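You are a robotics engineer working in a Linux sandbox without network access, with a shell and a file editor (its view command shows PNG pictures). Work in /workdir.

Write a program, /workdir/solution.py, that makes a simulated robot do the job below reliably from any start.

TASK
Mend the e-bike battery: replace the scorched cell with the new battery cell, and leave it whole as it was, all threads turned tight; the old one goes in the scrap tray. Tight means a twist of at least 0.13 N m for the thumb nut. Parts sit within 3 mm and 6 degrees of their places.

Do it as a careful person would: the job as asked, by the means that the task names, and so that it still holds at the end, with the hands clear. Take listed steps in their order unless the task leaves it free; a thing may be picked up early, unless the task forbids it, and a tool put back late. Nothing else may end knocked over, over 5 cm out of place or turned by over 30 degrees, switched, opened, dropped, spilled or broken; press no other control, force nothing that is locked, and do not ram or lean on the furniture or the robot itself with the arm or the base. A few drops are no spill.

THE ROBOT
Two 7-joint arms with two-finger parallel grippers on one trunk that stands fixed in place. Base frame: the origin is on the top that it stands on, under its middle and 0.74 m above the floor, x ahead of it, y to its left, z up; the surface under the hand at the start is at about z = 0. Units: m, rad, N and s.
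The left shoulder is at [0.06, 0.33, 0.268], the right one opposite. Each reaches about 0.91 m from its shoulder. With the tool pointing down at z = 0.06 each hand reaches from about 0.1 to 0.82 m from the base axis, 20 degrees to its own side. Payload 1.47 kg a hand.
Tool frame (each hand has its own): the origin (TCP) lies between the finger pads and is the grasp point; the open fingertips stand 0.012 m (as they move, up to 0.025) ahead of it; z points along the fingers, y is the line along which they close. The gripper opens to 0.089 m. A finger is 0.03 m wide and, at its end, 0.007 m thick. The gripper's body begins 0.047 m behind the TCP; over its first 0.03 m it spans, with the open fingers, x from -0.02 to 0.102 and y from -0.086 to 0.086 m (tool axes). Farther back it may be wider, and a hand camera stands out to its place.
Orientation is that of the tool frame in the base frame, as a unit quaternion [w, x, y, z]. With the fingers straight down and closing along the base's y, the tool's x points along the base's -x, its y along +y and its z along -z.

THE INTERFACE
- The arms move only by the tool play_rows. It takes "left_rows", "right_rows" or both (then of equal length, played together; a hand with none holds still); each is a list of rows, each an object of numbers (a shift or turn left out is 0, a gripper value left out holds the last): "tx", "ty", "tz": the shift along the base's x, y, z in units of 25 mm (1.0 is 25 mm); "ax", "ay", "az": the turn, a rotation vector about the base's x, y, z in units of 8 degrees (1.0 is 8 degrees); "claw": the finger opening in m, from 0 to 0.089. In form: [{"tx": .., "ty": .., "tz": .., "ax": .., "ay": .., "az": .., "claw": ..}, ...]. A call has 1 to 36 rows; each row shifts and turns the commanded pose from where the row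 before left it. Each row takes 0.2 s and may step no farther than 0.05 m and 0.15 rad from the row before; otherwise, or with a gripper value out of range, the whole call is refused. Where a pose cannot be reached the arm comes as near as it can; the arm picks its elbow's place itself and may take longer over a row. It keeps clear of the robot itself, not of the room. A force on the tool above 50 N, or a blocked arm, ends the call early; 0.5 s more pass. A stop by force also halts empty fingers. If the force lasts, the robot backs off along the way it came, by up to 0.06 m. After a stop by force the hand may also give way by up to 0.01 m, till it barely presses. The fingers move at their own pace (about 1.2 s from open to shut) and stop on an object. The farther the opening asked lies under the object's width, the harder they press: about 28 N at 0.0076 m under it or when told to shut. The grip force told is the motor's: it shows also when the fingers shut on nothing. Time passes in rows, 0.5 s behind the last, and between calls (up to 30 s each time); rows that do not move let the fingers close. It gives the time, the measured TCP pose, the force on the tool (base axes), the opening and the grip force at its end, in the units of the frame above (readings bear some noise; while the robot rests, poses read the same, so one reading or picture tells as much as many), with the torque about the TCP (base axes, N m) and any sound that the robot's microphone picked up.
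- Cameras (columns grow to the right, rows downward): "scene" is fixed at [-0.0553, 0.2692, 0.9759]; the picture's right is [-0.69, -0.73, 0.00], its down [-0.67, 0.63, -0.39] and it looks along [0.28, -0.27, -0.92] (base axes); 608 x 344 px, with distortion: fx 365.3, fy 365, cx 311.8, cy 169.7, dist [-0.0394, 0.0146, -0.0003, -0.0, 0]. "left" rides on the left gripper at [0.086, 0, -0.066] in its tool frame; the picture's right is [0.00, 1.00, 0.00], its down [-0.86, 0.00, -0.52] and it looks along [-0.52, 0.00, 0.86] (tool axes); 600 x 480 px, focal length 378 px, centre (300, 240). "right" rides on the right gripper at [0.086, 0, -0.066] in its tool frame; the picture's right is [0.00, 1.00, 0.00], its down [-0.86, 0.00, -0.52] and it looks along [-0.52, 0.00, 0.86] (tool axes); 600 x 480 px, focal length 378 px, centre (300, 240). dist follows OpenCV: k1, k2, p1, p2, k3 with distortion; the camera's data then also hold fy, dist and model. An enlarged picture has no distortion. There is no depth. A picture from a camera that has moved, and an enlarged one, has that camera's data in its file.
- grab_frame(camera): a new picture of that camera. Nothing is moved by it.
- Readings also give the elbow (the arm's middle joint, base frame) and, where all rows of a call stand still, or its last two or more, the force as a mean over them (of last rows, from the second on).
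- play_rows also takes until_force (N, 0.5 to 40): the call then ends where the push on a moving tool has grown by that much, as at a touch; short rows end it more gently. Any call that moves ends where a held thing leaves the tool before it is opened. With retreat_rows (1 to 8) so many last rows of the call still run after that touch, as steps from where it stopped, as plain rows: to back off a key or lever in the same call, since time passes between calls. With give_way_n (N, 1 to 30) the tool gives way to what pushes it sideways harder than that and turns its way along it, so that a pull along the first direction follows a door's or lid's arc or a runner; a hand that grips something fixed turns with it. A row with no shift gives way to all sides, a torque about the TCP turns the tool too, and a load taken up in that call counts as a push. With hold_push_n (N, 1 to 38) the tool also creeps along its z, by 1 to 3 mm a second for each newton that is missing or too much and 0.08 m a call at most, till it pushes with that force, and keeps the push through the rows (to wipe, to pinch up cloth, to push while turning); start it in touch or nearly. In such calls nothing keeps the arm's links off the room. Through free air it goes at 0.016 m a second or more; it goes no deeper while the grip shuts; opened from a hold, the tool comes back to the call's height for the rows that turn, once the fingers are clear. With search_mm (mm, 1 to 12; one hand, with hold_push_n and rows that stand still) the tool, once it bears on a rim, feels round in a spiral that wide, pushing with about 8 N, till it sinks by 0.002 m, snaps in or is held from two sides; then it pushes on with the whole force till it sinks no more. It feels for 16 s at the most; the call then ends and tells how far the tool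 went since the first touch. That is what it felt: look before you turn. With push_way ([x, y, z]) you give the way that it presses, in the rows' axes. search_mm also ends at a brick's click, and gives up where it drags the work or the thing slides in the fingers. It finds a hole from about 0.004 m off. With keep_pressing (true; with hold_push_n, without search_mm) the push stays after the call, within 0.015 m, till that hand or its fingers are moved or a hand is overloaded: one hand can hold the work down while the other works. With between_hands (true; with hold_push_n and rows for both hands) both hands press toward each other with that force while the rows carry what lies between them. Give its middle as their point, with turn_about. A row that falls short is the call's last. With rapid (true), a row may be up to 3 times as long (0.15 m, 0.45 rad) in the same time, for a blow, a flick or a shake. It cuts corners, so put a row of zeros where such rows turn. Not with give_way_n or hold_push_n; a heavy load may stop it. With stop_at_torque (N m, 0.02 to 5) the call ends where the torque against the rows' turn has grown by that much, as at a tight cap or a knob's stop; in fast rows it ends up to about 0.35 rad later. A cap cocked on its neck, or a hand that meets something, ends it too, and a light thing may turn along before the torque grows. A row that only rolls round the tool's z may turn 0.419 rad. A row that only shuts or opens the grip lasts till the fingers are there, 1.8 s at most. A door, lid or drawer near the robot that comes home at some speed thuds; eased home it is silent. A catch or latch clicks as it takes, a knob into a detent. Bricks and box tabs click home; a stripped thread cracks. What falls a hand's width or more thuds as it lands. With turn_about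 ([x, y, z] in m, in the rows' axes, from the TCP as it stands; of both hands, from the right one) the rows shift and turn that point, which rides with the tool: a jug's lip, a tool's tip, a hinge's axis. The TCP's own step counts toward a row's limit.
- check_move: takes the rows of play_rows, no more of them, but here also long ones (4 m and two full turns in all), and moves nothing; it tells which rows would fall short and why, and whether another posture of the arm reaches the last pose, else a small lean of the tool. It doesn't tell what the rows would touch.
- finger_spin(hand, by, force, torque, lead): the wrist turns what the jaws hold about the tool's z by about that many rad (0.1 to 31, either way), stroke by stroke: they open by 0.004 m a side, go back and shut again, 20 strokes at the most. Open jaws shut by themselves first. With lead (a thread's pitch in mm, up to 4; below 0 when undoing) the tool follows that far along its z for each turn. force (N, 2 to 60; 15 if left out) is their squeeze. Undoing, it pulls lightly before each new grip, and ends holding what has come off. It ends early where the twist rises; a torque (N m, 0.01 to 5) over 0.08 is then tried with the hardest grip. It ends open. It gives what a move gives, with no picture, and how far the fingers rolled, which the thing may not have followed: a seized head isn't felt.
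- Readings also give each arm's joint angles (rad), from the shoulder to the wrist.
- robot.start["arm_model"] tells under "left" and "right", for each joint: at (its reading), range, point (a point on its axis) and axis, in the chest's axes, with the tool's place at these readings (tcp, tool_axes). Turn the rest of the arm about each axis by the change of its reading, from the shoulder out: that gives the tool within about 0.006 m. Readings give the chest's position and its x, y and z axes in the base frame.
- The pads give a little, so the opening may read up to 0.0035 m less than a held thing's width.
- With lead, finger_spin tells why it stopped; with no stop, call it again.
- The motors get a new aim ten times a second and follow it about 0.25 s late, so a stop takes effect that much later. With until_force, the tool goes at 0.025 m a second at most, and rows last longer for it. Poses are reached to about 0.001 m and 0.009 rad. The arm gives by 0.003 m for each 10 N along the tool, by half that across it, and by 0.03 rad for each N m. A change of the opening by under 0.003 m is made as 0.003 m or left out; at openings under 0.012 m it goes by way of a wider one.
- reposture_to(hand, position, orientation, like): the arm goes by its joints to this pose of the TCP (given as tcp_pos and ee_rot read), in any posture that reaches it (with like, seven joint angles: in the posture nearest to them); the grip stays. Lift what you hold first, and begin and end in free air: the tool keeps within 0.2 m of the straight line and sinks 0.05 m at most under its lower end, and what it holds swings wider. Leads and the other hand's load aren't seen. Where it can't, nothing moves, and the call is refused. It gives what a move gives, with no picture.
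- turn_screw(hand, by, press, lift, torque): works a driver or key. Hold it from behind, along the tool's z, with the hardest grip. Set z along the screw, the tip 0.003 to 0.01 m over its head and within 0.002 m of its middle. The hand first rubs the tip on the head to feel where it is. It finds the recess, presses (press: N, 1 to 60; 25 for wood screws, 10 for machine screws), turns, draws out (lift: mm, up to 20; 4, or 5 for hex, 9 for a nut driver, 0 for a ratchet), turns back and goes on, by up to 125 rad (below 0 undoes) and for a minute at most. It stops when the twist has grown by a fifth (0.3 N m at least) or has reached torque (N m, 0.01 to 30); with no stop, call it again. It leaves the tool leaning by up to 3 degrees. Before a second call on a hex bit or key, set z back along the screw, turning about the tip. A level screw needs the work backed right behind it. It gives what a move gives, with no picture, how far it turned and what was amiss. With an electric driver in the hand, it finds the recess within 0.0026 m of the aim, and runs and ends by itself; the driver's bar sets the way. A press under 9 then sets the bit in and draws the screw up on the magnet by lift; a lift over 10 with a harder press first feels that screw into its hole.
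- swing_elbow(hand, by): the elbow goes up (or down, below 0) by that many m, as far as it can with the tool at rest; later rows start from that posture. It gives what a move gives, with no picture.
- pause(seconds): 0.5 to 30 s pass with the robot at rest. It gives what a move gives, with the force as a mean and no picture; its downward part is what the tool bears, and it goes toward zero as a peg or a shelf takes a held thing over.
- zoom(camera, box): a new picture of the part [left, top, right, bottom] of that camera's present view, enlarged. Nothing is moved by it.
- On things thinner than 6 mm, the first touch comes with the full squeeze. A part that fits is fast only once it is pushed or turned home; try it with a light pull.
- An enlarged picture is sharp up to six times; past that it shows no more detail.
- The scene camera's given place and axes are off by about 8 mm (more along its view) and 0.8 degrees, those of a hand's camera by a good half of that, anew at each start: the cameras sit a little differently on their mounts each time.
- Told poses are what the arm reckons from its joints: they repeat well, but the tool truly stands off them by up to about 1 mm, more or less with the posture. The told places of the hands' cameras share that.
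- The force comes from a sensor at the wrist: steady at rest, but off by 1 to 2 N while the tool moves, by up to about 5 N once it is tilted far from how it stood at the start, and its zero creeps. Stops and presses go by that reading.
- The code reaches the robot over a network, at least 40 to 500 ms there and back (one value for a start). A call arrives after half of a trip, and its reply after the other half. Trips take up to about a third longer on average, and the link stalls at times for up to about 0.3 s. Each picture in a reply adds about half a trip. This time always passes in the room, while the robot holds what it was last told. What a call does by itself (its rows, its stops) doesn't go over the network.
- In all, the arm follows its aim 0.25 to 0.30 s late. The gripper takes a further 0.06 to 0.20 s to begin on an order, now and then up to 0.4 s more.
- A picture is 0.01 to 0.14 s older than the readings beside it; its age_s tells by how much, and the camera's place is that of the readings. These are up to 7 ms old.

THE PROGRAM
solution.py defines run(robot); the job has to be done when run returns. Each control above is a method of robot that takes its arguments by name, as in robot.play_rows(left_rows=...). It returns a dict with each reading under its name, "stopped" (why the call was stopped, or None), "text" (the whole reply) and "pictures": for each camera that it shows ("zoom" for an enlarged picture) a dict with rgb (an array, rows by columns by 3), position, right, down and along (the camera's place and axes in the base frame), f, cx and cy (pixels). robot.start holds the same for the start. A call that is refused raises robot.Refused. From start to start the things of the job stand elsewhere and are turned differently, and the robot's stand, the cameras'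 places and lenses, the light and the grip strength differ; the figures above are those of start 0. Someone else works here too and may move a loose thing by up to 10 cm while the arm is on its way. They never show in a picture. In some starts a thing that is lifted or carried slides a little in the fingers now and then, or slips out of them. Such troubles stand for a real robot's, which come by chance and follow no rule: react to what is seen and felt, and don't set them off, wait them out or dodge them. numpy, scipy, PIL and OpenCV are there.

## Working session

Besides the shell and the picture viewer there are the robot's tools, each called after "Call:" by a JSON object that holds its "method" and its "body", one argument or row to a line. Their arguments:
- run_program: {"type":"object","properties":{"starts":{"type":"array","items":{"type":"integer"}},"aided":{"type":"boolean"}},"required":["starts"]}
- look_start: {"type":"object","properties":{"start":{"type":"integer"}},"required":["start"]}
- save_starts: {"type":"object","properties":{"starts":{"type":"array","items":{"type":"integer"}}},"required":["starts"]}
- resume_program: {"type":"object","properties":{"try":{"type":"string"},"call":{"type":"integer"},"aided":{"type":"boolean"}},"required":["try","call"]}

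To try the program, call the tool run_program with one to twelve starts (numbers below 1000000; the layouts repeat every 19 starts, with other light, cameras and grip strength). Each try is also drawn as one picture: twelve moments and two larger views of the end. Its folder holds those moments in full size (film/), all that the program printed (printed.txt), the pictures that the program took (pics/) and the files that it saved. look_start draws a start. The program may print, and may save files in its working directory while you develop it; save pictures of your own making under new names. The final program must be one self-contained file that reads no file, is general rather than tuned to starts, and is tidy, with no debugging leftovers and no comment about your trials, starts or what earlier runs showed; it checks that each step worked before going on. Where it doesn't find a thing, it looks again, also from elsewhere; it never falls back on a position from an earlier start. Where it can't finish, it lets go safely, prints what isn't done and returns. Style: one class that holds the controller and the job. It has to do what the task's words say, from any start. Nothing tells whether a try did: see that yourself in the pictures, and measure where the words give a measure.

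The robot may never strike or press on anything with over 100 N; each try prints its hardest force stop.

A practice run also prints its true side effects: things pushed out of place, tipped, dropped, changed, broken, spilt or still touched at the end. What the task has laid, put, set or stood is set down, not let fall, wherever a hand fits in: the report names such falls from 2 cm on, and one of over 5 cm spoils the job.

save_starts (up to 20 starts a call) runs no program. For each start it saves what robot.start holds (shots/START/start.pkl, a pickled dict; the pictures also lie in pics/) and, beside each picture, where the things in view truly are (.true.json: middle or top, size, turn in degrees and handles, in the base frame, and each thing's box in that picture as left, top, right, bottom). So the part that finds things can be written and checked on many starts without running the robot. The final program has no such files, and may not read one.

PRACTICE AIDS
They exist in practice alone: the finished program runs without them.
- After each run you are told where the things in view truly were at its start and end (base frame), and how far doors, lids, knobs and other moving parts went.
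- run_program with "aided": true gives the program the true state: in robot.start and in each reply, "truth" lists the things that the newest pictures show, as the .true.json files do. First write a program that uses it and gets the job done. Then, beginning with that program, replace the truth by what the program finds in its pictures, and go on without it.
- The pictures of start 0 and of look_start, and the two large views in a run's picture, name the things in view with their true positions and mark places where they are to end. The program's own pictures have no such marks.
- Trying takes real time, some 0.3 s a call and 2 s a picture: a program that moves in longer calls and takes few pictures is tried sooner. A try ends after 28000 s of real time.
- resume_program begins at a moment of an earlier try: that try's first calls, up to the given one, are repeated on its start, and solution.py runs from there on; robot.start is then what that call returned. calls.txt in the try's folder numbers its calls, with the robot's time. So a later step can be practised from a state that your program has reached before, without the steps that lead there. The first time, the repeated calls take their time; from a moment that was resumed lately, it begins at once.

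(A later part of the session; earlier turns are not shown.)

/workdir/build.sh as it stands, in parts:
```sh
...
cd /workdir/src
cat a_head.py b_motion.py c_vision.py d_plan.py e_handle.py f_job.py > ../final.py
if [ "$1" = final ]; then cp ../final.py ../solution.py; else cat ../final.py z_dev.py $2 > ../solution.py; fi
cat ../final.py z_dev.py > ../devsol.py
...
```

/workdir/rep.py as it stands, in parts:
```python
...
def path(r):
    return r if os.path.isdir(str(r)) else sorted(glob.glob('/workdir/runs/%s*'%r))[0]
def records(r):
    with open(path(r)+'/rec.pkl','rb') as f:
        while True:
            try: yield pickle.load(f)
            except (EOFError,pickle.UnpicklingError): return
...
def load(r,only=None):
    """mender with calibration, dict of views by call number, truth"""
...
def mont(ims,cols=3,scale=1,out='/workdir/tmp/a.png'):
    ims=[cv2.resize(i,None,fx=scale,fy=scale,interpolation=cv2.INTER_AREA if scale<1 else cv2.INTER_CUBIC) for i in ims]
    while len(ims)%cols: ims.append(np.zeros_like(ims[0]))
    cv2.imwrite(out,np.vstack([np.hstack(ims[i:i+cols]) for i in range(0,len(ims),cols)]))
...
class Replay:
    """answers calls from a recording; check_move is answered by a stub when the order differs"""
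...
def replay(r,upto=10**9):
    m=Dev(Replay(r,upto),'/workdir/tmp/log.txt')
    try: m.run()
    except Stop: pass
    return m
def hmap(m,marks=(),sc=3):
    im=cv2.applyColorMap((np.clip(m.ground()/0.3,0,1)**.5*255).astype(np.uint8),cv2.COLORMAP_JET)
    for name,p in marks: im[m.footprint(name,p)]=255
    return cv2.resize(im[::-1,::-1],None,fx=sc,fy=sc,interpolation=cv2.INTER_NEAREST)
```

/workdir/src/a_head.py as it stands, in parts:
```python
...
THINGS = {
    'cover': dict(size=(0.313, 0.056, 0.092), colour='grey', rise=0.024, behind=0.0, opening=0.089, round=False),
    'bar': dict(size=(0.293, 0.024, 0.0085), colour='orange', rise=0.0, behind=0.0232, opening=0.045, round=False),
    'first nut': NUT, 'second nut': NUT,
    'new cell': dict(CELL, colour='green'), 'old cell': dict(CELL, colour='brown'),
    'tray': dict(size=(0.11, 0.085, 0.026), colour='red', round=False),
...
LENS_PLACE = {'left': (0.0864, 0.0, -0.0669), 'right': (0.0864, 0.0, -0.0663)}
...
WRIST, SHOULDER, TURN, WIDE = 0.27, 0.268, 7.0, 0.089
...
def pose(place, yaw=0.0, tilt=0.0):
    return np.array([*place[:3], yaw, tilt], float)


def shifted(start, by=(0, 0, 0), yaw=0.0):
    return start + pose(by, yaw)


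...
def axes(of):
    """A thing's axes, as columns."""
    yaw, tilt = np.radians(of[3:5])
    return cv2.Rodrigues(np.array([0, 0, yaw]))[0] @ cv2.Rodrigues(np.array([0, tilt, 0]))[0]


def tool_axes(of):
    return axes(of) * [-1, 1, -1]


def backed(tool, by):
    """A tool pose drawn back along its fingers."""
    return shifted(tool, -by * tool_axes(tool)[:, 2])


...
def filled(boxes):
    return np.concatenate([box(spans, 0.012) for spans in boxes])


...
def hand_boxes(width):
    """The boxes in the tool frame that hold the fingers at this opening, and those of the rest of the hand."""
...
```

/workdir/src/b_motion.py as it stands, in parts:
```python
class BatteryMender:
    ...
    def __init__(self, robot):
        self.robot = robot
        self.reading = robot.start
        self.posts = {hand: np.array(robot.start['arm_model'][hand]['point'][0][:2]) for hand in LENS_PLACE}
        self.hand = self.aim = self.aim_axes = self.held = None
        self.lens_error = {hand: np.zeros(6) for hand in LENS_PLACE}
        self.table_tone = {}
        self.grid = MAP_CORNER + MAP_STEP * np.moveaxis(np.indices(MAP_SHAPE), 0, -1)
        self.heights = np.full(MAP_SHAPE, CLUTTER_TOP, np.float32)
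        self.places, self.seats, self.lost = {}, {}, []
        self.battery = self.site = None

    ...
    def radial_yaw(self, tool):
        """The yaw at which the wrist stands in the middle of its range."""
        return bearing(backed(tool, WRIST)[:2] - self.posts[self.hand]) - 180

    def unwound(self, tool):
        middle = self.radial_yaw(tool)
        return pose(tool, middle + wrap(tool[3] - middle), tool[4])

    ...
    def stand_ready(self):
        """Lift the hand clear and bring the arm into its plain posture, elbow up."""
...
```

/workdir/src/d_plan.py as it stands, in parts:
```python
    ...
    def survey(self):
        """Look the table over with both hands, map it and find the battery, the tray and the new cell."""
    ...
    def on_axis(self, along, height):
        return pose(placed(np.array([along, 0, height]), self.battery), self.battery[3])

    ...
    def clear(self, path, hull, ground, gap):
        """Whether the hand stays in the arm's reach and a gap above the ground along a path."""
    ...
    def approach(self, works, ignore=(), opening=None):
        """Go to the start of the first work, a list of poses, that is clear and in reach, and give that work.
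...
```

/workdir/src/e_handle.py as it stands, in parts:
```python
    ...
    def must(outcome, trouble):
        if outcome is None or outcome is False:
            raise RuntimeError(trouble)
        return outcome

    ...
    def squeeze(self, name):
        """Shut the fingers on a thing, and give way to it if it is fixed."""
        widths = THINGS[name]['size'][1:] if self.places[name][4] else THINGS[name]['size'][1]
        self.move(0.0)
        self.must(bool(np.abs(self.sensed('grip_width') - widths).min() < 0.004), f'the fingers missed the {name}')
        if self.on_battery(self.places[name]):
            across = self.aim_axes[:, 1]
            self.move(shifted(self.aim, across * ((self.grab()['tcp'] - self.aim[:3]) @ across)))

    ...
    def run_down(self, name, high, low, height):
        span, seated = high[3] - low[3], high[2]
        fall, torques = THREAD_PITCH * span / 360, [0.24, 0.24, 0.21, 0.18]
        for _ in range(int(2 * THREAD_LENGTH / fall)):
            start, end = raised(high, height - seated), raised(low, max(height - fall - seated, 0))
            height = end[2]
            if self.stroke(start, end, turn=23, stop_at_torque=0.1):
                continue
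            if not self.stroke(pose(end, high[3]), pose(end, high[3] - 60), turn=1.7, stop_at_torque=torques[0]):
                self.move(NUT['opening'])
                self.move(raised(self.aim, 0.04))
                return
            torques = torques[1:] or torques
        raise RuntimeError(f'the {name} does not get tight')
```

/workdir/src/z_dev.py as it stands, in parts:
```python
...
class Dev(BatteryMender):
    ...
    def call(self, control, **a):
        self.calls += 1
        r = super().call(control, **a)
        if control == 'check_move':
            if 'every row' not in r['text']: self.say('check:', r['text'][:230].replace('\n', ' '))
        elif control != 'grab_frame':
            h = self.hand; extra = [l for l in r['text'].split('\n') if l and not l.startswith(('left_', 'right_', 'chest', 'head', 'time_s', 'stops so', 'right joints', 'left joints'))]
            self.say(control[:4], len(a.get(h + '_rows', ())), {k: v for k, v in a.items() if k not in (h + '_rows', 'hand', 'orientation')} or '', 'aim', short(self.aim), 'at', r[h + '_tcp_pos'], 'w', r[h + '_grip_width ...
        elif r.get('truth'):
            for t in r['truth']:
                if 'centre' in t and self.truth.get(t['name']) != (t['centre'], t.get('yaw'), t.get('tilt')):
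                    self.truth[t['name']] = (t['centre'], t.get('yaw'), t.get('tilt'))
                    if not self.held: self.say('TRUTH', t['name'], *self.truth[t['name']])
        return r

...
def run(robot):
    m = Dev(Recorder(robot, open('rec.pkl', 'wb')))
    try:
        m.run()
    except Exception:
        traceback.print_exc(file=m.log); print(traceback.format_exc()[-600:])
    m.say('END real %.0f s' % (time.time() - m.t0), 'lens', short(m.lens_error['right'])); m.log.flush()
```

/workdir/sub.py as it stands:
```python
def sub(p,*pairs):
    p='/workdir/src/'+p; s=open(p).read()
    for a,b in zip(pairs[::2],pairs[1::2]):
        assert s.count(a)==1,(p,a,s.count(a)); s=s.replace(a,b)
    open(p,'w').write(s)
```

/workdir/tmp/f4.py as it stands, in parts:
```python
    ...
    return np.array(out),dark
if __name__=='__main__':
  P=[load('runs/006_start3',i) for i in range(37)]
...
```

View /workdir/tmp/a.png

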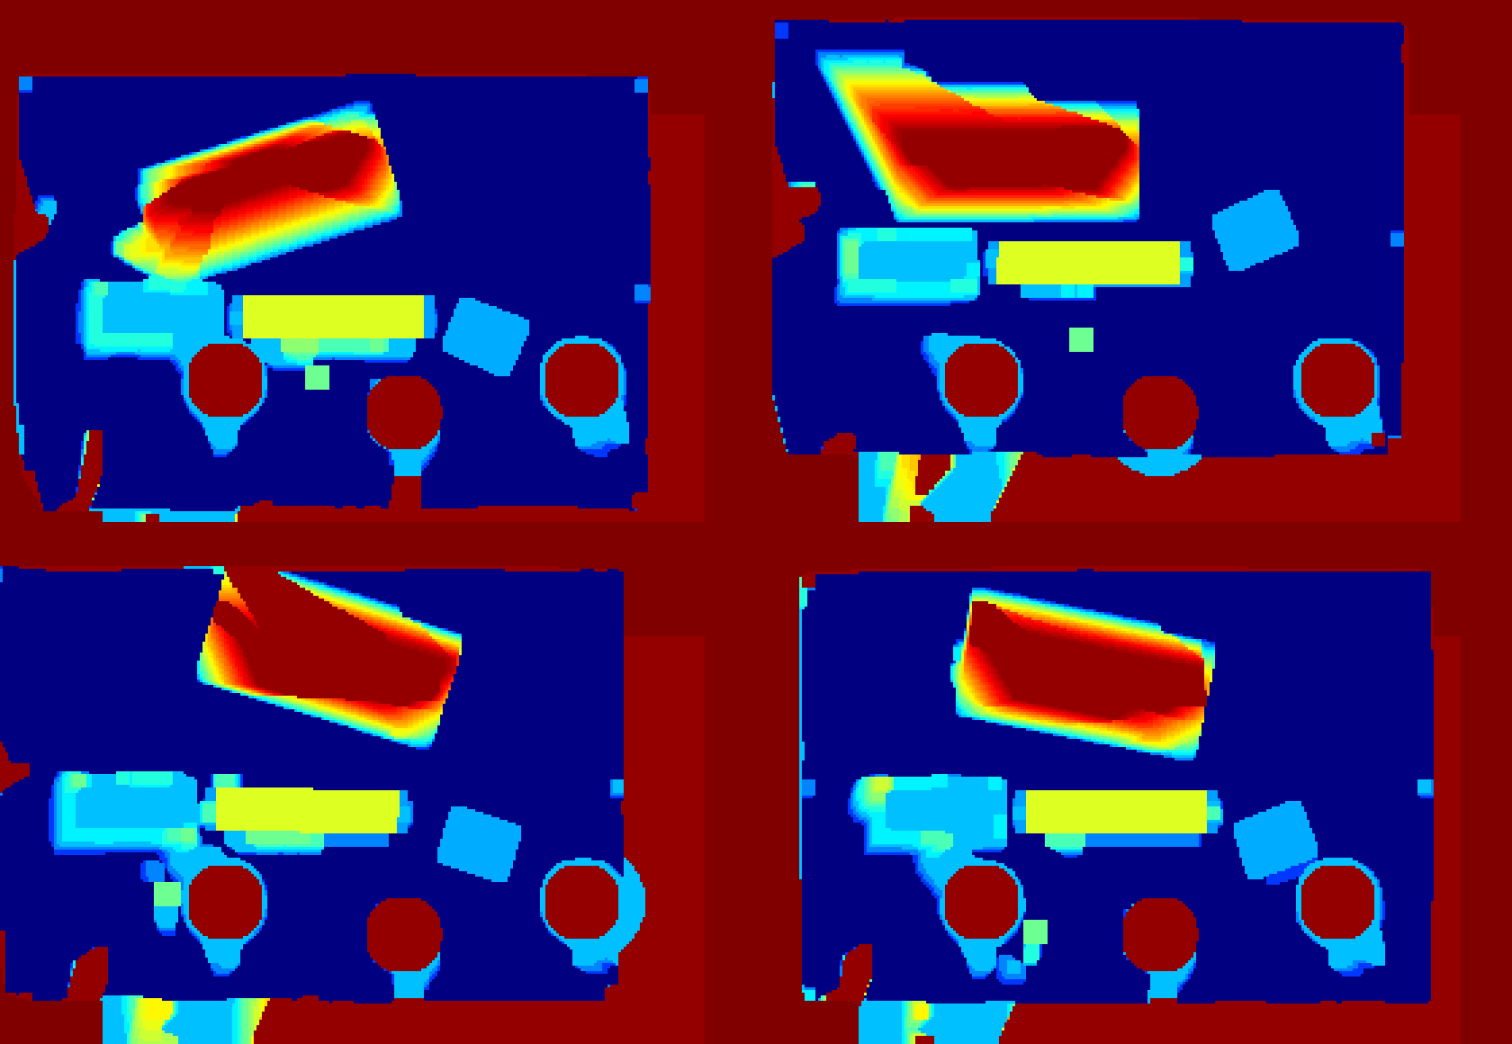

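Call:
{"method": "run_program", "body": {
  "starts": [0,1,3,4,6,7,8,9,10,11,12,13],
  "aided": true
}}

```text
start 0: the program ran to its end; ended at 77 s after 46 calls; force stops 0; side effects: pack cover is still touched; picture: runs/024_start0/film.png
truly, at the start (base frame, m): battery cell middle [0.003, 0.233, 0.035], turned -59.0 degrees; battery cover middle [0.225, 0.08, 0.06], turned -90.0 degrees; pack scrap top [0.175, -0.213, 0.004], turned -69.0 degrees; battery leaflet middle [0.472, 0.137, 0.133], turned -101.0 degrees; cell block middle [0.225, 0.41, 0.011], turned -90.0 degrees; scrap tray middle [0.175, -0.213, 0.013], turned -69.0 degrees
truly, at the end (base frame, m): battery cell middle [0.003, 0.233, 0.035], turned -59.0 degrees; battery cover middle [0.226, 0.08, 0.083], turned -90.0 degrees; pack scrap top [0.175, -0.213, 0.004], turned -69.0 degrees; battery leaflet middle [0.472, 0.137, 0.133], turned -101.0 degrees; scrap tray middle [0.175, -0.213, 0.013], turned -69.0 degrees; cell block middle [0.225, 0.41, 0.011], turned -90.0 degrees
^^^^^^^^
  File "solution.py", line 1264, in f
    r = getattr(BatteryMender, name)(self, *a, **k)
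  File "solution.py", line 1078, in take_off
    self.put_aside()
    ~~~~~~~~~~~~~~^^
  File "solution.py", line 1264, in f
    r = getattr(BatteryMender, name)(self, *a, **k)
  File "solution.py", line 955, in put_aside
    tilts = [0] * (-50 < lean < 95 and not self.held['twist']) + [-90 * np.sign(lean)] * (abs(lean) > 25)
                                                                 ~~~~~~~~~~~~~~~~~~~~~~^~~~~~~~~~~~~~~~~~
TypeError: can't multiply sequence by non-int of type 'numpy.bool'

start 1: the program ran to its end; ended at 70 s after 45 calls; force stops 0; side effects: pack cover is still touched; picture: runs/024_start1/film.png
truly, at the start (base frame, m): battery cell middle [0.413, 0.312, 0.035], turned 170.0 degrees; battery cover middle [0.275, 0.03, 0.06], turned -90.0 degrees; pack scrap top [0.148, -0.179, 0.004], turned -97.0 degrees; battery leaflet middle [0.585, 0.021, 0.133], turned -100.0 degrees; scrap tray middle [0.148, -0.179, 0.013], turned -97.0 degrees
truly, at the end (base frame, m): battery cell middle [0.413, 0.312, 0.035], turned 170.0 degrees; battery cover middle [0.276, 0.03, 0.083], turned -90.0 degrees; pack scrap top [0.148, -0.179, 0.004], turned -97.0 degrees; scrap tray middle [0.148, -0.179, 0.013], turned -97.0 degrees; battery leaflet middle [0.585, 0.021, 0.133], turned -100.0 degrees; cell block middle [0.275, 0.36, 0.011], turned -90.0 degrees
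^^^^^^^^
  File "solution.py", line 1264, in f
    r = getattr(BatteryMender, name)(self, *a, **k)
  File "solution.py", line 1078, in take_off
    self.put_aside()
    ~~~~~~~~~~~~~~^^
  File "solution.py", line 1264, in f
    r = getattr(BatteryMender, name)(self, *a, **k)
  File "solution.py", line 955, in put_aside
    tilts = [0] * (-50 < lean < 95 and not self.held['twist']) + [-90 * np.sign(lean)] * (abs(lean) > 25)
                                                                 ~~~~~~~~~~~~~~~~~~~~~~^~~~~~~~~~~~~~~~~~
TypeError: can't multiply sequence by non-int of type 'numpy.bool'

start 3: the program ran to its end; ended at 82 s after 46 calls; force stops 0; side effects: pack cover is still touched; picture: runs/024_start3/film.png
truly, at the start (base frame, m): battery cell middle [0.136, 0.144, 0.035], turned -12.0 degrees; battery cover middle [0.275, 0.13, 0.06], turned -90.0 degrees; pack scrap top [0.337, -0.177, 0.004], turned -66.0 degrees; battery leaflet middle [0.462, 0.264, 0.133], turned -89.0 degrees; cell block middle [0.275, 0.46, 0.011], turned -90.0 degrees; scrap tray middle [0.337, -0.177, 0.013], turned -66.0 degrees
truly, at the end (base frame, m): battery cell middle [0.136, 0.144, 0.035], turned -12.0 degrees; battery cover middle [0.275, 0.13, 0.082], turned -90.0 degrees; pack scrap top [0.337, -0.177, 0.004], turned -66.0 degrees; battery leaflet middle [0.462, 0.264, 0.133], turned -89.0 degrees; scrap tray middle [0.337, -0.177, 0.013], turned -66.0 degrees; cell block middle [0.275, 0.46, 0.011], turned -90.0 degrees
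^^^^^^^^
  File "solution.py", line 1264, in f
    r = getattr(BatteryMender, name)(self, *a, **k)
  File "solution.py", line 1078, in take_off
    self.put_aside()
    ~~~~~~~~~~~~~~^^
  File "solution.py", line 1264, in f
    r = getattr(BatteryMender, name)(self, *a, **k)
  File "solution.py", line 955, in put_aside
    tilts = [0] * (-50 < lean < 95 and not self.held['twist']) + [-90 * np.sign(lean)] * (abs(lean) > 25)
                                                                 ~~~~~~~~~~~~~~~~~~~~~~^~~~~~~~~~~~~~~~~~
TypeError: can't multiply sequence by non-int of type 'numpy.bool'

start 4: the program ran to its end; ended at 73 s after 46 calls; force stops 0; side effects: pack cover is still touched; picture: runs/024_start4/film.png
truly, at the start (base frame, m): battery cell middle [0.4, 0.373, 0.035], turned 24.0 degrees; battery cover middle [0.225, 0.18, 0.06], turned -90.0 degrees; pack scrap top [0.341, -0.077, 0.004], turned -94.0 degrees; battery leaflet middle [0.507, 0.091, 0.133], turned -92.0 degrees; scrap tray middle [0.341, -0.077, 0.013], turned -94.0 degrees; cell block middle [0.225, 0.51, 0.011], turned -90.0 degrees
truly, at the end (base frame, m): battery cell middle [0.4, 0.373, 0.035], turned 24.0 degrees; battery cover middle [0.225, 0.18, 0.082], turned -90.0 degrees; battery leaflet middle [0.507, 0.091, 0.133], turned -92.0 degrees; cell block middle [0.225, 0.51, 0.011], turned -90.0 degrees
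^^^^^^^^
  File "solution.py", line 1264, in f
    r = getattr(BatteryMender, name)(self, *a, **k)
  File "solution.py", line 1078, in take_off
    self.put_aside()
    ~~~~~~~~~~~~~~^^
  File "solution.py", line 1264, in f
    r = getattr(BatteryMender, name)(self, *a, **k)
  File "solution.py", line 955, in put_aside
    tilts = [0] * (-50 < lean < 95 and not self.held['twist']) + [-90 * np.sign(lean)] * (abs(lean) > 25)
                                                                 ~~~~~~~~~~~~~~~~~~~~~~^~~~~~~~~~~~~~~~~~
TypeError: can't multiply sequence by non-int of type 'numpy.bool'

start 6: the program ran to its end; ended at 80 s after 48 calls; force stops 0; side effects: pack cover is still touched; picture: runs/024_start6/film.png
truly, at the start (base frame, m): battery cell middle [0.073, 0.436, 0.035], turned -61.0 degrees; battery cover middle [0.225, 0.18, 0.06], turned -90.0 degrees; pack scrap top [0.165, -0.137, 0.004], turned -108.0 degrees; battery leaflet middle [0.509, 0.139, 0.133], turned -107.0 degrees; cell block middle [0.225, 0.51, 0.011], turned -90.0 degrees; scrap tray middle [0.165, -0.137, 0.013], turned -108.0 degrees
truly, at the end (base frame, m): battery cell middle [0.073, 0.436, 0.035], turned -61.0 degrees; battery cover middle [0.225, 0.18, 0.082], turned -90.0 degrees; pack scrap top [0.165, -0.137, 0.004], turned -108.0 degrees; battery leaflet middle [0.509, 0.139, 0.133], turned -107.0 degrees; scrap tray middle [0.165, -0.137, 0.013], turned -108.0 degrees; cell block middle [0.225, 0.51, 0.011], turned -90.0 degrees
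^^^^^^^^
  File "solution.py", line 1264, in f
    r = getattr(BatteryMender, name)(self, *a, **k)
  File "solution.py", line 1078, in take_off
    self.put_aside()
    ~~~~~~~~~~~~~~^^
  File "solution.py", line 1264, in f
    r = getattr(BatteryMender, name)(self, *a, **k)
  File "solution.py", line 955, in put_aside
    tilts = [0] * (-50 < lean < 95 and not self.held['twist']) + [-90 * np.sign(lean)] * (abs(lean) > 25)
                                                                 ~~~~~~~~~~~~~~~~~~~~~~^~~~~~~~~~~~~~~~~~
TypeError: can't multiply sequence by non-int of type 'numpy.bool'

start 7: the program ran to its end; ended at 78 s after 46 calls; force stops 0; side effects: pack cover is still touched; picture: runs/024_start7/film.png
truly, at the start (base frame, m): battery cell middle [0.066, 0.16, 0.035], turned 60.0 degrees; battery cover middle [0.175, 0.13, 0.06], turned -90.0 degrees; pack scrap top [0.142, -0.151, 0.004], turned -112.0 degrees; battery leaflet middle [0.405, 0.244, 0.133], turned -73.0 degrees; cell block middle [0.175, 0.46, 0.011], turned -90.0 degrees
truly, at the end (base frame, m): battery cell middle [0.066, 0.16, 0.035], turned 60.0 degrees; battery cover middle [0.175, 0.13, 0.082], turned -90.0 degrees; pack scrap top [0.142, -0.151, 0.004], turned -112.0 degrees; battery leaflet middle [0.405, 0.244, 0.133], turned -73.0 degrees; scrap tray middle [0.142, -0.151, 0.013], turned -112.0 degrees; cell block middle [0.175, 0.46, 0.011], turned -90.0 degrees
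^^^^^^^^
  File "solution.py", line 1264, in f
    r = getattr(BatteryMender, name)(self, *a, **k)
  File "solution.py", line 1078, in take_off
    self.put_aside()
    ~~~~~~~~~~~~~~^^
  File "solution.py", line 1264, in f
    r = getattr(BatteryMender, name)(self, *a, **k)
  File "solution.py", line 955, in put_aside
    tilts = [0] * (-50 < lean < 95 and not self.held['twist']) + [-90 * np.sign(lean)] * (abs(lean) > 25)
                                                                 ~~~~~~~~~~~~~~~~~~~~~~^~~~~~~~~~~~~~~~~~
TypeError: can't multiply sequence by non-int of type 'numpy.bool'

start 8: the program ran to its end; ended at 70 s after 45 calls; force stops 0; side effects: pack cover is still touched; picture: runs/024_start8/film.png
truly, at the start (base frame, m): battery cell middle [0.442, 0.303, 0.035], turned 10.0 degrees; battery cover middle [0.275, 0.08, 0.06], turned -90.0 degrees; pack scrap top [0.257, -0.247, 0.004], turned -81.0 degrees; battery leaflet middle [0.483, 0.001, 0.133], turned -92.0 degrees; scrap tray middle [0.257, -0.247, 0.013], turned -81.0 degrees
truly, at the end (base frame, m): battery cell middle [0.442, 0.303, 0.035], turned 10.0 degrees; battery cover middle [0.276, 0.08, 0.082], turned -90.0 degrees; pack scrap top [0.257, -0.247, 0.004], turned -81.0 degrees; battery leaflet middle [0.483, 0.001, 0.133], turned -92.0 degrees; scrap tray middle [0.257, -0.247, 0.013], turned -81.0 degrees; cell block middle [0.275, 0.41, 0.011], turned -90.0 degrees
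^^^^^^^^
  File "solution.py", line 1264, in f
    r = getattr(BatteryMender, name)(self, *a, **k)
  File "solution.py", line 1078, in take_off
    self.put_aside()
    ~~~~~~~~~~~~~~^^
  File "solution.py", line 1264, in f
    r = getattr(BatteryMender, name)(self, *a, **k)
  File "solution.py", line 955, in put_aside
    tilts = [0] * (-50 < lean < 95 and not self.held['twist']) + [-90 * np.sign(lean)] * (abs(lean) > 25)
                                                                 ~~~~~~~~~~~~~~~~~~~~~~^~~~~~~~~~~~~~~~~~
TypeError: can't multiply sequence by non-int of type 'numpy.bool'

start 9: the program ran to its end; ended at 87 s after 45 calls; force stops 0; side effects: pack cover is still touched; picture: runs/024_start9/film.png
truly, at the start (base frame, m): battery cell middle [0.149, 0.305, 0.035], turned 153.0 degrees; battery cover middle [0.275, 0.13, 0.06], turned -90.0 degrees; pack scrap top [0.143, -0.111, 0.004], turned -57.0 degrees; cell block middle [0.275, 0.46, 0.011], turned -90.0 degrees; battery leaflet middle [0.485, 0.001, 0.133], turned -70.0 degrees
truly, at the end (base frame, m): battery cell middle [0.149, 0.305, 0.035], turned 153.0 degrees; battery cover middle [0.275, 0.13, 0.082], turned -90.0 degrees; pack scrap top [0.143, -0.111, 0.004], turned -57.0 degrees; battery leaflet middle [0.485, 0.001, 0.133], turned -70.0 degrees; scrap tray middle [0.143, -0.111, 0.013], turned -57.0 degrees; cell block middle [0.275, 0.46, 0.011], turned -90.0 degrees
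^^^^^^^^
  File "solution.py", line 1264, in f
    r = getattr(BatteryMender, name)(self, *a, **k)
  File "solution.py", line 1078, in take_off
    self.put_aside()
    ~~~~~~~~~~~~~~^^
  File "solution.py", line 1264, in f
    r = getattr(BatteryMender, name)(self, *a, **k)
  File "solution.py", line 955, in put_aside
    tilts = [0] * (-50 < lean < 95 and not self.held['twist']) + [-90 * np.sign(lean)] * (abs(lean) > 25)
                                                                 ~~~~~~~~~~~~~~~~~~~~~~^~~~~~~~~~~~~~~~~~
TypeError: can't multiply sequence by non-int of type 'numpy.bool'

start 10: the program ran to its end; ended at 72 s after 45 calls; force stops 0; side effects: pack cover is still touched; picture: runs/024_start10/film.png
truly, at the start (base frame, m): battery cell middle [0.211, 0.025, 0.035], turned 41.0 degrees; battery cover middle [0.275, 0.03, 0.06], turned -90.0 degrees; pack scrap top [0.146, -0.098, 0.004], turned 10.0 degrees; battery leaflet middle [0.495, -0.024, 0.133], turned -91.0 degrees; cell block middle [0.275, 0.36, 0.011], turned -90.0 degrees; scrap tray middle [0.146, -0.098, 0.013], turned 10.0 degrees
truly, at the end (base frame, m): battery cell middle [0.211, 0.025, 0.035], turned 41.0 degrees; battery cover middle [0.276, 0.03, 0.082], turned -90.0 degrees; pack scrap top [0.146, -0.098, 0.004], turned 10.0 degrees; scrap tray middle [0.146, -0.098, 0.013], turned 10.0 degrees; battery leaflet middle [0.495, -0.024, 0.133], turned -91.0 degrees; cell block middle [0.275, 0.36, 0.011], turned -90.0 degrees
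^^^^^^^^
  File "solution.py", line 1264, in f
    r = getattr(BatteryMender, name)(self, *a, **k)
  File "solution.py", line 1078, in take_off
    self.put_aside()
    ~~~~~~~~~~~~~~^^
  File "solution.py", line 1264, in f
    r = getattr(BatteryMender, name)(self, *a, **k)
  File "solution.py", line 955, in put_aside
    tilts = [0] * (-50 < lean < 95 and not self.held['twist']) + [-90 * np.sign(lean)] * (abs(lean) > 25)
                                                                 ~~~~~~~~~~~~~~~~~~~~~~^~~~~~~~~~~~~~~~~~
TypeError: can't multiply sequence by non-int of type 'numpy.bool'

start 11: the program ran to its end; ended at 89 s after 46 calls; force stops 0; side effects: pack cover is still touched; picture: runs/024_start11/film.png
truly, at the start (base frame, m): battery cell middle [0.032, 0.243, 0.035], turned 152.0 degrees; battery cover middle [0.175, 0.13, 0.06], turned -90.0 degrees; pack scrap top [0.105, -0.154, 0.004], turned -126.0 degrees; battery leaflet middle [0.441, 0.09, 0.133], turned -84.0 degrees; cell block middle [0.175, 0.46, 0.011], turned -90.0 degrees
truly, at the end (base frame, m): battery cell middle [0.032, 0.243, 0.035], turned 152.0 degrees; battery cover middle [0.176, 0.13, 0.081], turned -90.0 degrees; pack scrap top [0.105, -0.154, 0.004], turned -126.0 degrees; battery leaflet middle [0.441, 0.09, 0.133], turned -84.0 degrees; scrap tray middle [0.105, -0.154, 0.013], turned -126.0 degrees; cell block middle [0.175, 0.46, 0.011], turned -90.0 degrees
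^^^^^^^^
  File "solution.py", line 1264, in f
    r = getattr(BatteryMender, name)(self, *a, **k)
  File "solution.py", line 1078, in take_off
    self.put_aside()
    ~~~~~~~~~~~~~~^^
  File "solution.py", line 1264, in f
    r = getattr(BatteryMender, name)(self, *a, **k)
  File "solution.py", line 955, in put_aside
    tilts = [0] * (-50 < lean < 95 and not self.held['twist']) + [-90 * np.sign(lean)] * (abs(lean) > 25)
                                                                 ~~~~~~~~~~~~~~~~~~~~~~^~~~~~~~~~~~~~~~~~
TypeError: can't multiply sequence by non-int of type 'numpy.bool'

start 12: the program ran to its end; ended at 77 s after 48 calls; force stops 0; side effects: pack cover is still touched; picture: runs/024_start12/film.png
truly, at the start (base frame, m): battery cell middle [0.026, 0.244, 0.035], turned 63.0 degrees; battery cover middle [0.225, 0.13, 0.06], turned -90.0 degrees; pack scrap top [0.147, -0.187, 0.004], turned -54.0 degrees; battery leaflet middle [0.508, 0.011, 0.133], turned -101.0 degrees; cell block middle [0.225, 0.46, 0.011], turned -90.0 degrees
truly, at the end (base frame, m): battery cell middle [0.026, 0.244, 0.035], turned 63.0 degrees; battery cover middle [0.225, 0.13, 0.082], turned -90.0 degrees; pack scrap top [0.147, -0.187, 0.004], turned -54.0 degrees; battery leaflet middle [0.508, 0.011, 0.133], turned -101.0 degrees; scrap tray middle [0.147, -0.187, 0.013], turned -54.0 degrees; cell block middle [0.225, 0.46, 0.011], turned -90.0 degrees
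^^^^^^^^
  File "solution.py", line 1264, in f
    r = getattr(BatteryMender, name)(self, *a, **k)
  File "solution.py", line 1078, in take_off
    self.put_aside()
    ~~~~~~~~~~~~~~^^
  File "solution.py", line 1264, in f
    r = getattr(BatteryMender, name)(self, *a, **k)
  File "solution.py", line 955, in put_aside
    tilts = [0] * (-50 < lean < 95 and not self.held['twist']) + [-90 * np.sign(lean)] * (abs(lean) > 25)
                                                                 ~~~~~~~~~~~~~~~~~~~~~~^~~~~~~~~~~~~~~~~~
TypeError: can't multiply sequence by non-int of type 'numpy.bool'

start 13: the program ran to its end; ended at 73 s after 47 calls; force stops 0; side effects: pack cover is still touched; picture: runs/024_start13/film.png
truly, at the start (base frame, m): battery cover middle [0.225, 0.18, 0.06], turned -90.0 degrees; pack scrap top [0.209, -0.077, 0.004], turned -110.0 degrees; battery leaflet middle [0.484, 0.25, 0.133], turned -82.0 degrees; scrap tray middle [0.209, -0.077, 0.013], turned -110.0 degrees; cell block middle [0.225, 0.51, 0.011], turned -90.0 degrees
truly, at the end (base frame, m): battery cell middle [0.054, 0.436, 0.035], turned -118.0 degrees; battery cover middle [0.224, 0.18, 0.082], turned -90.0 degrees; pack scrap top [0.209, -0.077, 0.004], turned -110.0 degrees; battery leaflet middle [0.484, 0.25, 0.133], turned -82.0 degrees; scrap tray middle [0.209, -0.077, 0.013], turned -110.0 degrees; cell block middle [0.225, 0.51, 0.011], turned -90.0 degrees
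^^^^^^^^
  File "solution.py", line 1264, in f
    r = getattr(BatteryMender, name)(self, *a, **k)
  File "solution.py", line 1078, in take_off
    self.put_aside()
    ~~~~~~~~~~~~~~^^
  File "solution.py", line 1264, in f
    r = getattr(BatteryMender, name)(self, *a, **k)
  File "solution.py", line 955, in put_aside
    tilts = [0] * (-50 < lean < 95 and not self.held['twist']) + [-90 * np.sign(lean)] * (abs(lean) > 25)
                                                                 ~~~~~~~~~~~~~~~~~~~~~~^~~~~~~~~~~~~~~~~~
TypeError: can't multiply sequence by non-int of type 'numpy.bool'
```

```bash
cd /workdir; cat > sm.sh <<'E'
#!/bin/bash
# sm.sh NNN: troubles per try
for d in $(ls -d /workdir/runs/$1* | sort -V); do echo == $(basename $d); grep "^ *[0-9]* *[0-9.]* < .*RAISED\|END\|thud\|left the tool\|Error\|crack\|force on the tool rose\|blocked" $d/log.txt | sed 's/  */ /g; s/ play .*!!/ !!/' | cut -c1-150 | head -${2:-12}; done
E
chmod +x sm.sh; ./sm.sh 024
```

```text
== 024_start0
TypeError: can't multiply sequence by non-int of type 'numpy.bool'
 46 77.1 END real 137 s lens [ 0.0012 0.0011 -0.0014 -0.0005 0.0005 -0.0001]
== 024_start1
TypeError: can't multiply sequence by non-int of type 'numpy.bool'
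 45 70.0 END real 108 s lens [-0.0036 -0.0032 0.001 0.001 -0.0025 -0.0047]
== 024_start3
TypeError: can't multiply sequence by non-int of type 'numpy.bool'
 46 82.1 END real 129 s lens [-0.0007 -0.0006 -0.0043 -0.0005 0.0007 0.0048]
== 024_start4
TypeError: can't multiply sequence by non-int of type 'numpy.bool'
 46 73.1 END real 123 s lens [-0.0001 -0.0009 -0.0017 -0. -0.0017 -0.008 ]
== 024_start6
TypeError: can't multiply sequence by non-int of type 'numpy.bool'
 48 80.1 END real 126 s lens [ 0.003 -0.0044 -0.0091 -0.0001 0.0004 -0.0033]
== 024_start7
TypeError: can't multiply sequence by non-int of type 'numpy.bool'
 46 78.3 END real 117 s lens [-0.002 -0.0007 0.0033 0.0007 -0.0016 -0.0037]
== 024_start8
TypeError: can't multiply sequence by non-int of type 'numpy.bool'
 45 70.1 END real 134 s lens [-0.0009 -0.003 0.0108 0.0024 -0.0009 -0.0019]
== 024_start9
TypeError: can't multiply sequence by non-int of type 'numpy.bool'
 45 87.0 END real 137 s lens [ 0.0023 0.0017 -0.0041 -0.0011 0.0002 -0.0037]
== 024_start10
TypeError: can't multiply sequence by non-int of type 'numpy.bool'
 45 72.0 END real 124 s lens [-0.0016 0.0029 0.0018 -0.0005 -0.0001 0.003 ]
== 024_start11
TypeError: can't multiply sequence by non-int of type 'numpy.bool'
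 46 89.2 END real 135 s lens [-0.0056 -0.0007 0.0055 0.001 -0.0024 -0. ]
== 024_start12
TypeError: can't multiply sequence by non-int of type 'numpy.bool'
 48 77.3 END real 135 s lens [-0.0016 -0.0025 0.0023 0.001 -0.0006 0.0002]
== 024_start13
TypeError: can't multiply sequence by non-int of type 'numpy.bool'
 47 73.0 END real 127 s lens [0.0071 0.0023 0.0082 0.0006 0.0035 0.0026]
```

```bash
cd /workdir; python - <<'E'
from sub import sub
sub('e_handle.py',"""        tilts = [0] * (-50 < lean < 95 and not self.held['twist']) + [-90 * np.sign(lean)] * (abs(lean) > 25)
""","""        tilts = [0] if -50 < lean < 95 and not self.held['twist'] else []
        if abs(lean) > 25:
            tilts.append(-90 * np.sign(lean))
""")
sub('z_dev.py',"print(traceback.format_exc()[-600:])","print('CRASH', traceback.format_exc()[-100:])")
E
./build.sh; cat > mock.py <<'E'
"""planner-only stand-in: perfect sight and touch, recorded maps"""
import sys; sys.path.insert(0,'/workdir')
from rep import *
import copy
def state(run):
    f='/workdir/tmp/state_%s.pkl'%os.path.basename(path(run))
    if not os.path.exists(f):
        m=Dev(Replay(run),'/workdir/tmp/log.txt'); m.survey()
        pickle.dump({k:getattr(m,k) for k in('heights','places','battery','posts','aim','aim_axes','hand')},open(f,'wb'))
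    return pickle.load(open(f,'rb'))
class Mock(BatteryMender):
    def __init__(s,st,verbose=False):
        class R: start={'arm_model':{h:{'point':[st['posts'][h]]} for h in LENS_PLACE}}
        super().__init__(R); s.__dict__.update(copy.deepcopy(st)); s.w=.089; s.reading={'text':'snap'}; s.v=verbose; s.trail=[]; s.events=[]
    def sensed(s,what): return np.array({'grip_width':s.w,'joint angles':np.zeros(7),'tcp_pos':s.aim[:3],'force':np.zeros(3)}[what])
    def move(s,*path,**k):
        for g in path:
            if isinstance(g,np.ndarray): s.aim,s.aim_axes=g.copy(),tool_axes(g); s.trail.append((g,s.held and s.held['name']))
            elif g is not None: s.w=g or 0.02
        return not k.get('stop_at_torque')
    def follow(s,view=None): pass
    def look(s): return None
    def reachable(s,path): return all(abs(t[3]-s.radial_yaw(t))<172 for t in path) and all(np.hypot(*(backed(t,WRIST)[:2]-s.posts[s.hand]))>.215 and min(np.hypot(*(backed(t,d)[:2]-p)) for d in(.1,.2,.27) for p in([0,0],*s.posts.values()))>.115 for t in path)
    def reposture(s,heading,reach,height,joints): s.aim=pose((*(s.posts[s.hand]+[reach,0]),height),-180); s.aim_axes=tool_axes(s.aim)
    def work_with(s,hand):
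        if hand!=s.hand: s.stand_ready(); s.hand=hand; s.reposture(0,.32,.38,0)
    def find(s,name):
        p=s.places[name]
        if p[4]>45: s.places[name]=pose(p,p[3]+180,-90)
    def fit(s,name,views,at,**k): return at,1
    def measure_bar(s,view): pass
    def squeeze(s,name):
        s.w=THINGS[name]['size'][1]
    def touch_down(s,goal,force=3): s.move(goal); return 0
    def comes_off(s): return True
    def press_home(s): pass
    def inspect_row(s):
        s.work_with('right')
        views=[s.on_axis(0,0.19)+pose(side*out*axes(s.battery)[:,1],-90*side) for out in(.05,.01) for side in(1,-1)]
        s.must(s.approach([v] for v in views),'no view'); e=np.eye(10)[4]
        return lambda c,a,b: {'green':1-e,'brown':e,'red':e}[c]
    def hold(s,name,opening):
        super().hold(name,opening); s.events.append(('take',name,s.hand[0],s.aim.round(3).tolist()))
        if s.v: print(*s.events[-1])
    def let_go(s):
        s.events.append(('put',s.held['name'],s.aim.round(3).tolist()))
        if s.v: print('   ',*s.events[-1])
        super().let_go()
    def attempt(s,step,tries=1):
        try: step()
        except RuntimeError as e: return e
RUNS={}
for d in sorted(glob.glob('/workdir/runs/02[3-9]_start*')+glob.glob('/workdir/runs/0[3-9]?_start*')):
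    if os.path.exists(d+'/rec.pkl') or os.path.exists('/workdir/tmp/state_%s.pkl'%os.path.basename(d)): RUNS.setdefault(int(d.split('start')[1])%19,d)
if __name__=='__main__':
    for k in (map(int,sys.argv[2:]) if sys.argv[2:] else sorted(RUNS)):
        m=Mock(state(RUNS[k]),sys.argv[1]=='v'); t=time.time(); m.survey=lambda:None; print('layout',k,end=' ')
        m.run(); print('   ',[e[2:] for e in m.events if e[:2]==('take','new cell')],'%.0fs'%(time.time()-t))
E
(python mock.py q 0 1 2 3 4 5 6 > tmp/m1.txt 2>&1 &  python mock.py q 7 8 9 10 11 12 13 > tmp/m2.txt 2>&1; wait); cat tmp/m1.txt tmp/m2.txt | cut -c1-250
```

```text
1198 final.py
layout 0 The battery is mended.
    [('r', [0.008, 0.227, 0.068, -234.359, -30.0]), ('r', [0.5, -0.22, 0.07, -120.964, 0.0])] 5s
layout 1 The battery is mended.
    [('r', [0.414, 0.31, 0.07, -223.739, -15.0])] 2s
layout 2 The battery is mended.
    [('r', [0.123, -0.034, 0.07, -131.652, -15.0])] 4s
layout 3 The battery is mended.
    [('r', [0.137, 0.145, 0.07, -54.182, 0.0])] 3s
layout 4 The battery is mended.
    [('r', [0.398, 0.371, 0.07, 34.106, -15.0])] 3s
layout 5 The battery is mended.
    [('r', [0.366, 0.054, 0.07, -83.502, 0.0])] 1s
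layout 6 Stopped because there is no way to the stud of the second nut. Not done: put the second nut back on; put the first nut back on; put the cover back on
    [('l', [0.08, 0.439, 0.068, 22.176, 30.0])] 3s
layout 7 Stopped because there is no way to the second nut. Not done: take the second nut off; take the bar off; find the scorched cell; put the scorched cell in the scrap tray; fit the new cell; put the bar back on; put the second nut back on; put t
    [] 0s
layout 8 The battery is mended.
    [('r', [0.439, 0.304, 0.07, -1.068, -15.0])] 6s
layout 9 The battery is mended.
    [('r', [0.155, 0.305, 0.068, -172.957, -30.0]), ('r', [0.51, -0.3, 0.07, -131.186, 0.0])] 5s
layout 10 Stopped because there is no way to the cover. Not done: put the cover back on
    [('r', [0.211, 0.027, 0.07, -67.877, 0.0])] 3s
layout 11 Stopped because there is no way to the second nut. Not done: take the second nut off; take the bar off; find the scorched cell; put the scorched cell in the scrap tray; fit the new cell; put the bar back on; put the second nut back on; put 
    [] 0s
layout 12 Stopped because there is no way to the new cell. Not done: fit the new cell; put the bar back on; put the second nut back on; put the first nut back on; put the cover back on
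    [] 2s
layout 13 Stopped because there is no way to the second nut. Not done: put the second nut back on; put the first nut back on; put the cover back on
    [('l', [0.06, 0.441, 0.068, 32.721, 30.0])] 3s
```

```bash
cd /workdir; cat > tmp/q4.py <<'E'
import sys; sys.path.insert(0,'/workdir')
from mock import *
import collections
class M(Mock):
    def approach(s,works,ignore=(),opening=None):
        works=list(works); r=super().approach(works,ignore,opening)
        if r is None:
            hull,ground=s.hull(s.w),s.ground(); C=collections.Counter()
            tests=((s.hull(opening) if opening else hull,s.ground(ignore,1),-.001),(filled(hand_boxes(0)[1]),s.ground((),1),-.001))
            for w in works:
                w=[shifted(t,yaw=s.unwound(w[0])[3]-w[0][3]) for t in w]
                k=(*[s.clear(w,*t) for t in tests],s.clear(w[:1],hull,ground,.006),s.reachable(w)); C[k]+=1
                if all(k): print('   route fails',w[0].round(3),w[-1].round(3),'from',s.aim.round(3))
            print('  no way',s.hand,s.held and s.held['name'],{''.join('01'[int(x)] for x in k):v for k,v in C.items()})
        return r
ims=[]
for k in map(int,sys.argv[1:]):
    m=M(state(RUNS[k]),True); m.survey=lambda:None; print('layout',k); m.run(); ims.append(hmap(m)[20:600,60:900])
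mont(ims,3,.6)
E
python tmp/q4.py 6 7 10 12 13 | cut -c1-170 | grep -v "^take" | uniq | awk '/route fails/{n++; if(n>3) next} !/route fails/{n=0} {print}'
```

```text
layout 6
    put cover [0.46, -0.22, 0.07, -166.051, 0.0]
    put first nut [0.11, 0.1, 0.028, -91.051, 0.0]
    put second nut [0.33, -0.12, 0.028, -166.051, 0.0]
    put bar [0.34, 0.18, 0.027, -106.051, 0.0]
    put old cell [0.167, -0.14, 0.074, -119.33, 0.0]
  no way right None {'0000': 132, '0001': 75}
    put new cell [0.23, 0.185, 0.076, -91.051, 30.0]
    put bar [0.23, 0.179, 0.106, -91.051, 0.0]
  no way left second nut {'0000': 39}
    put second nut [0.32, -0.12, 0.027, -211.051, 0.0]
Stopped because there is no way to the stud of the second nut. Not done: put the second nut back on; put the first nut back on; put the cover back on
layout 7
    put cover [0.35, -0.22, 0.07, -90.201, 0.0]
    put first nut [0.28, 0.05, 0.028, -120.201, 0.0]
  no way right None {'0001': 24, '0101': 12, '0100': 1, '0000': 1, '1101': 1}
Stopped because there is no way to the second nut. Not done: take the second nut off; take the bar off; find the scorched cell; put the scorched cell in the scrap tray; f
layout 10
    put cover [0.36, -0.34, 0.07, -179.707, 0.0]
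    put first nut [0.11, 0.1, 0.028, -89.707, 0.0]
    put second nut [0.13, 0.02, 0.028, -119.707, 0.0]
    put bar [0.64, -0.33, 0.027, -104.707, 0.0]
    put old cell [0.146, -0.098, 0.074, -110.336, 0.0]
    put new cell [0.276, 0.044, 0.078, -89.707, 0.0]
    put bar [0.276, 0.032, 0.105, -89.707, 0.0]
  no way right None {'1110': 2}
Stopped because there is no way to the cover. Not done: put the cover back on
layout 12
    put cover [0.34, 0.18, 0.07, -91.349, 0.0]
    put first nut [0.3, -0.11, 0.028, -136.349, 0.0]
    put second nut [0.12, 0.1, 0.028, -91.349, 0.0]
    put bar [0.39, -0.33, 0.027, -166.349, 0.0]
    put old cell [0.147, -0.186, 0.074, -121.124, -13.599]
  no way right None {'0000': 164, '0011': 12, '0001': 30, '0111': 1}
  no way left None {'0000': 182, '0001': 13, '1101': 1, '0111': 3, '0010': 2, '0011': 6}
  no way right None {'0000': 159, '0001': 34, '0011': 9, '0111': 4, '0100': 1}
Stopped because there is no way to the new cell. Not done: fit the new cell; put the bar back on; put the second nut back on; put the first nut back on; put the cover bac
layout 13
    put cover [0.39, -0.19, 0.07, -120.505, 0.0]
    put first nut [0.11, 0.1, 0.028, -90.505, 0.0]
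    put second nut [0.56, -0.26, 0.028, -165.505, 0.0]
    put bar [0.32, 0.15, 0.027, -90.505, 0.0]
    put old cell [0.208, -0.079, 0.074, -120.55, 0.0]
  no way right None {'0000': 134, '0001': 73}
    put new cell [0.227, 0.184, 0.076, -90.505, 30.0]
    put bar [0.227, 0.178, 0.106, -90.505, 0.0]
  no way left None {'0001': 57, '0000': 12}
Stopped because there is no way to the second nut. Not done: put the second nut back on; put the first nut back on; put the cover back on
```

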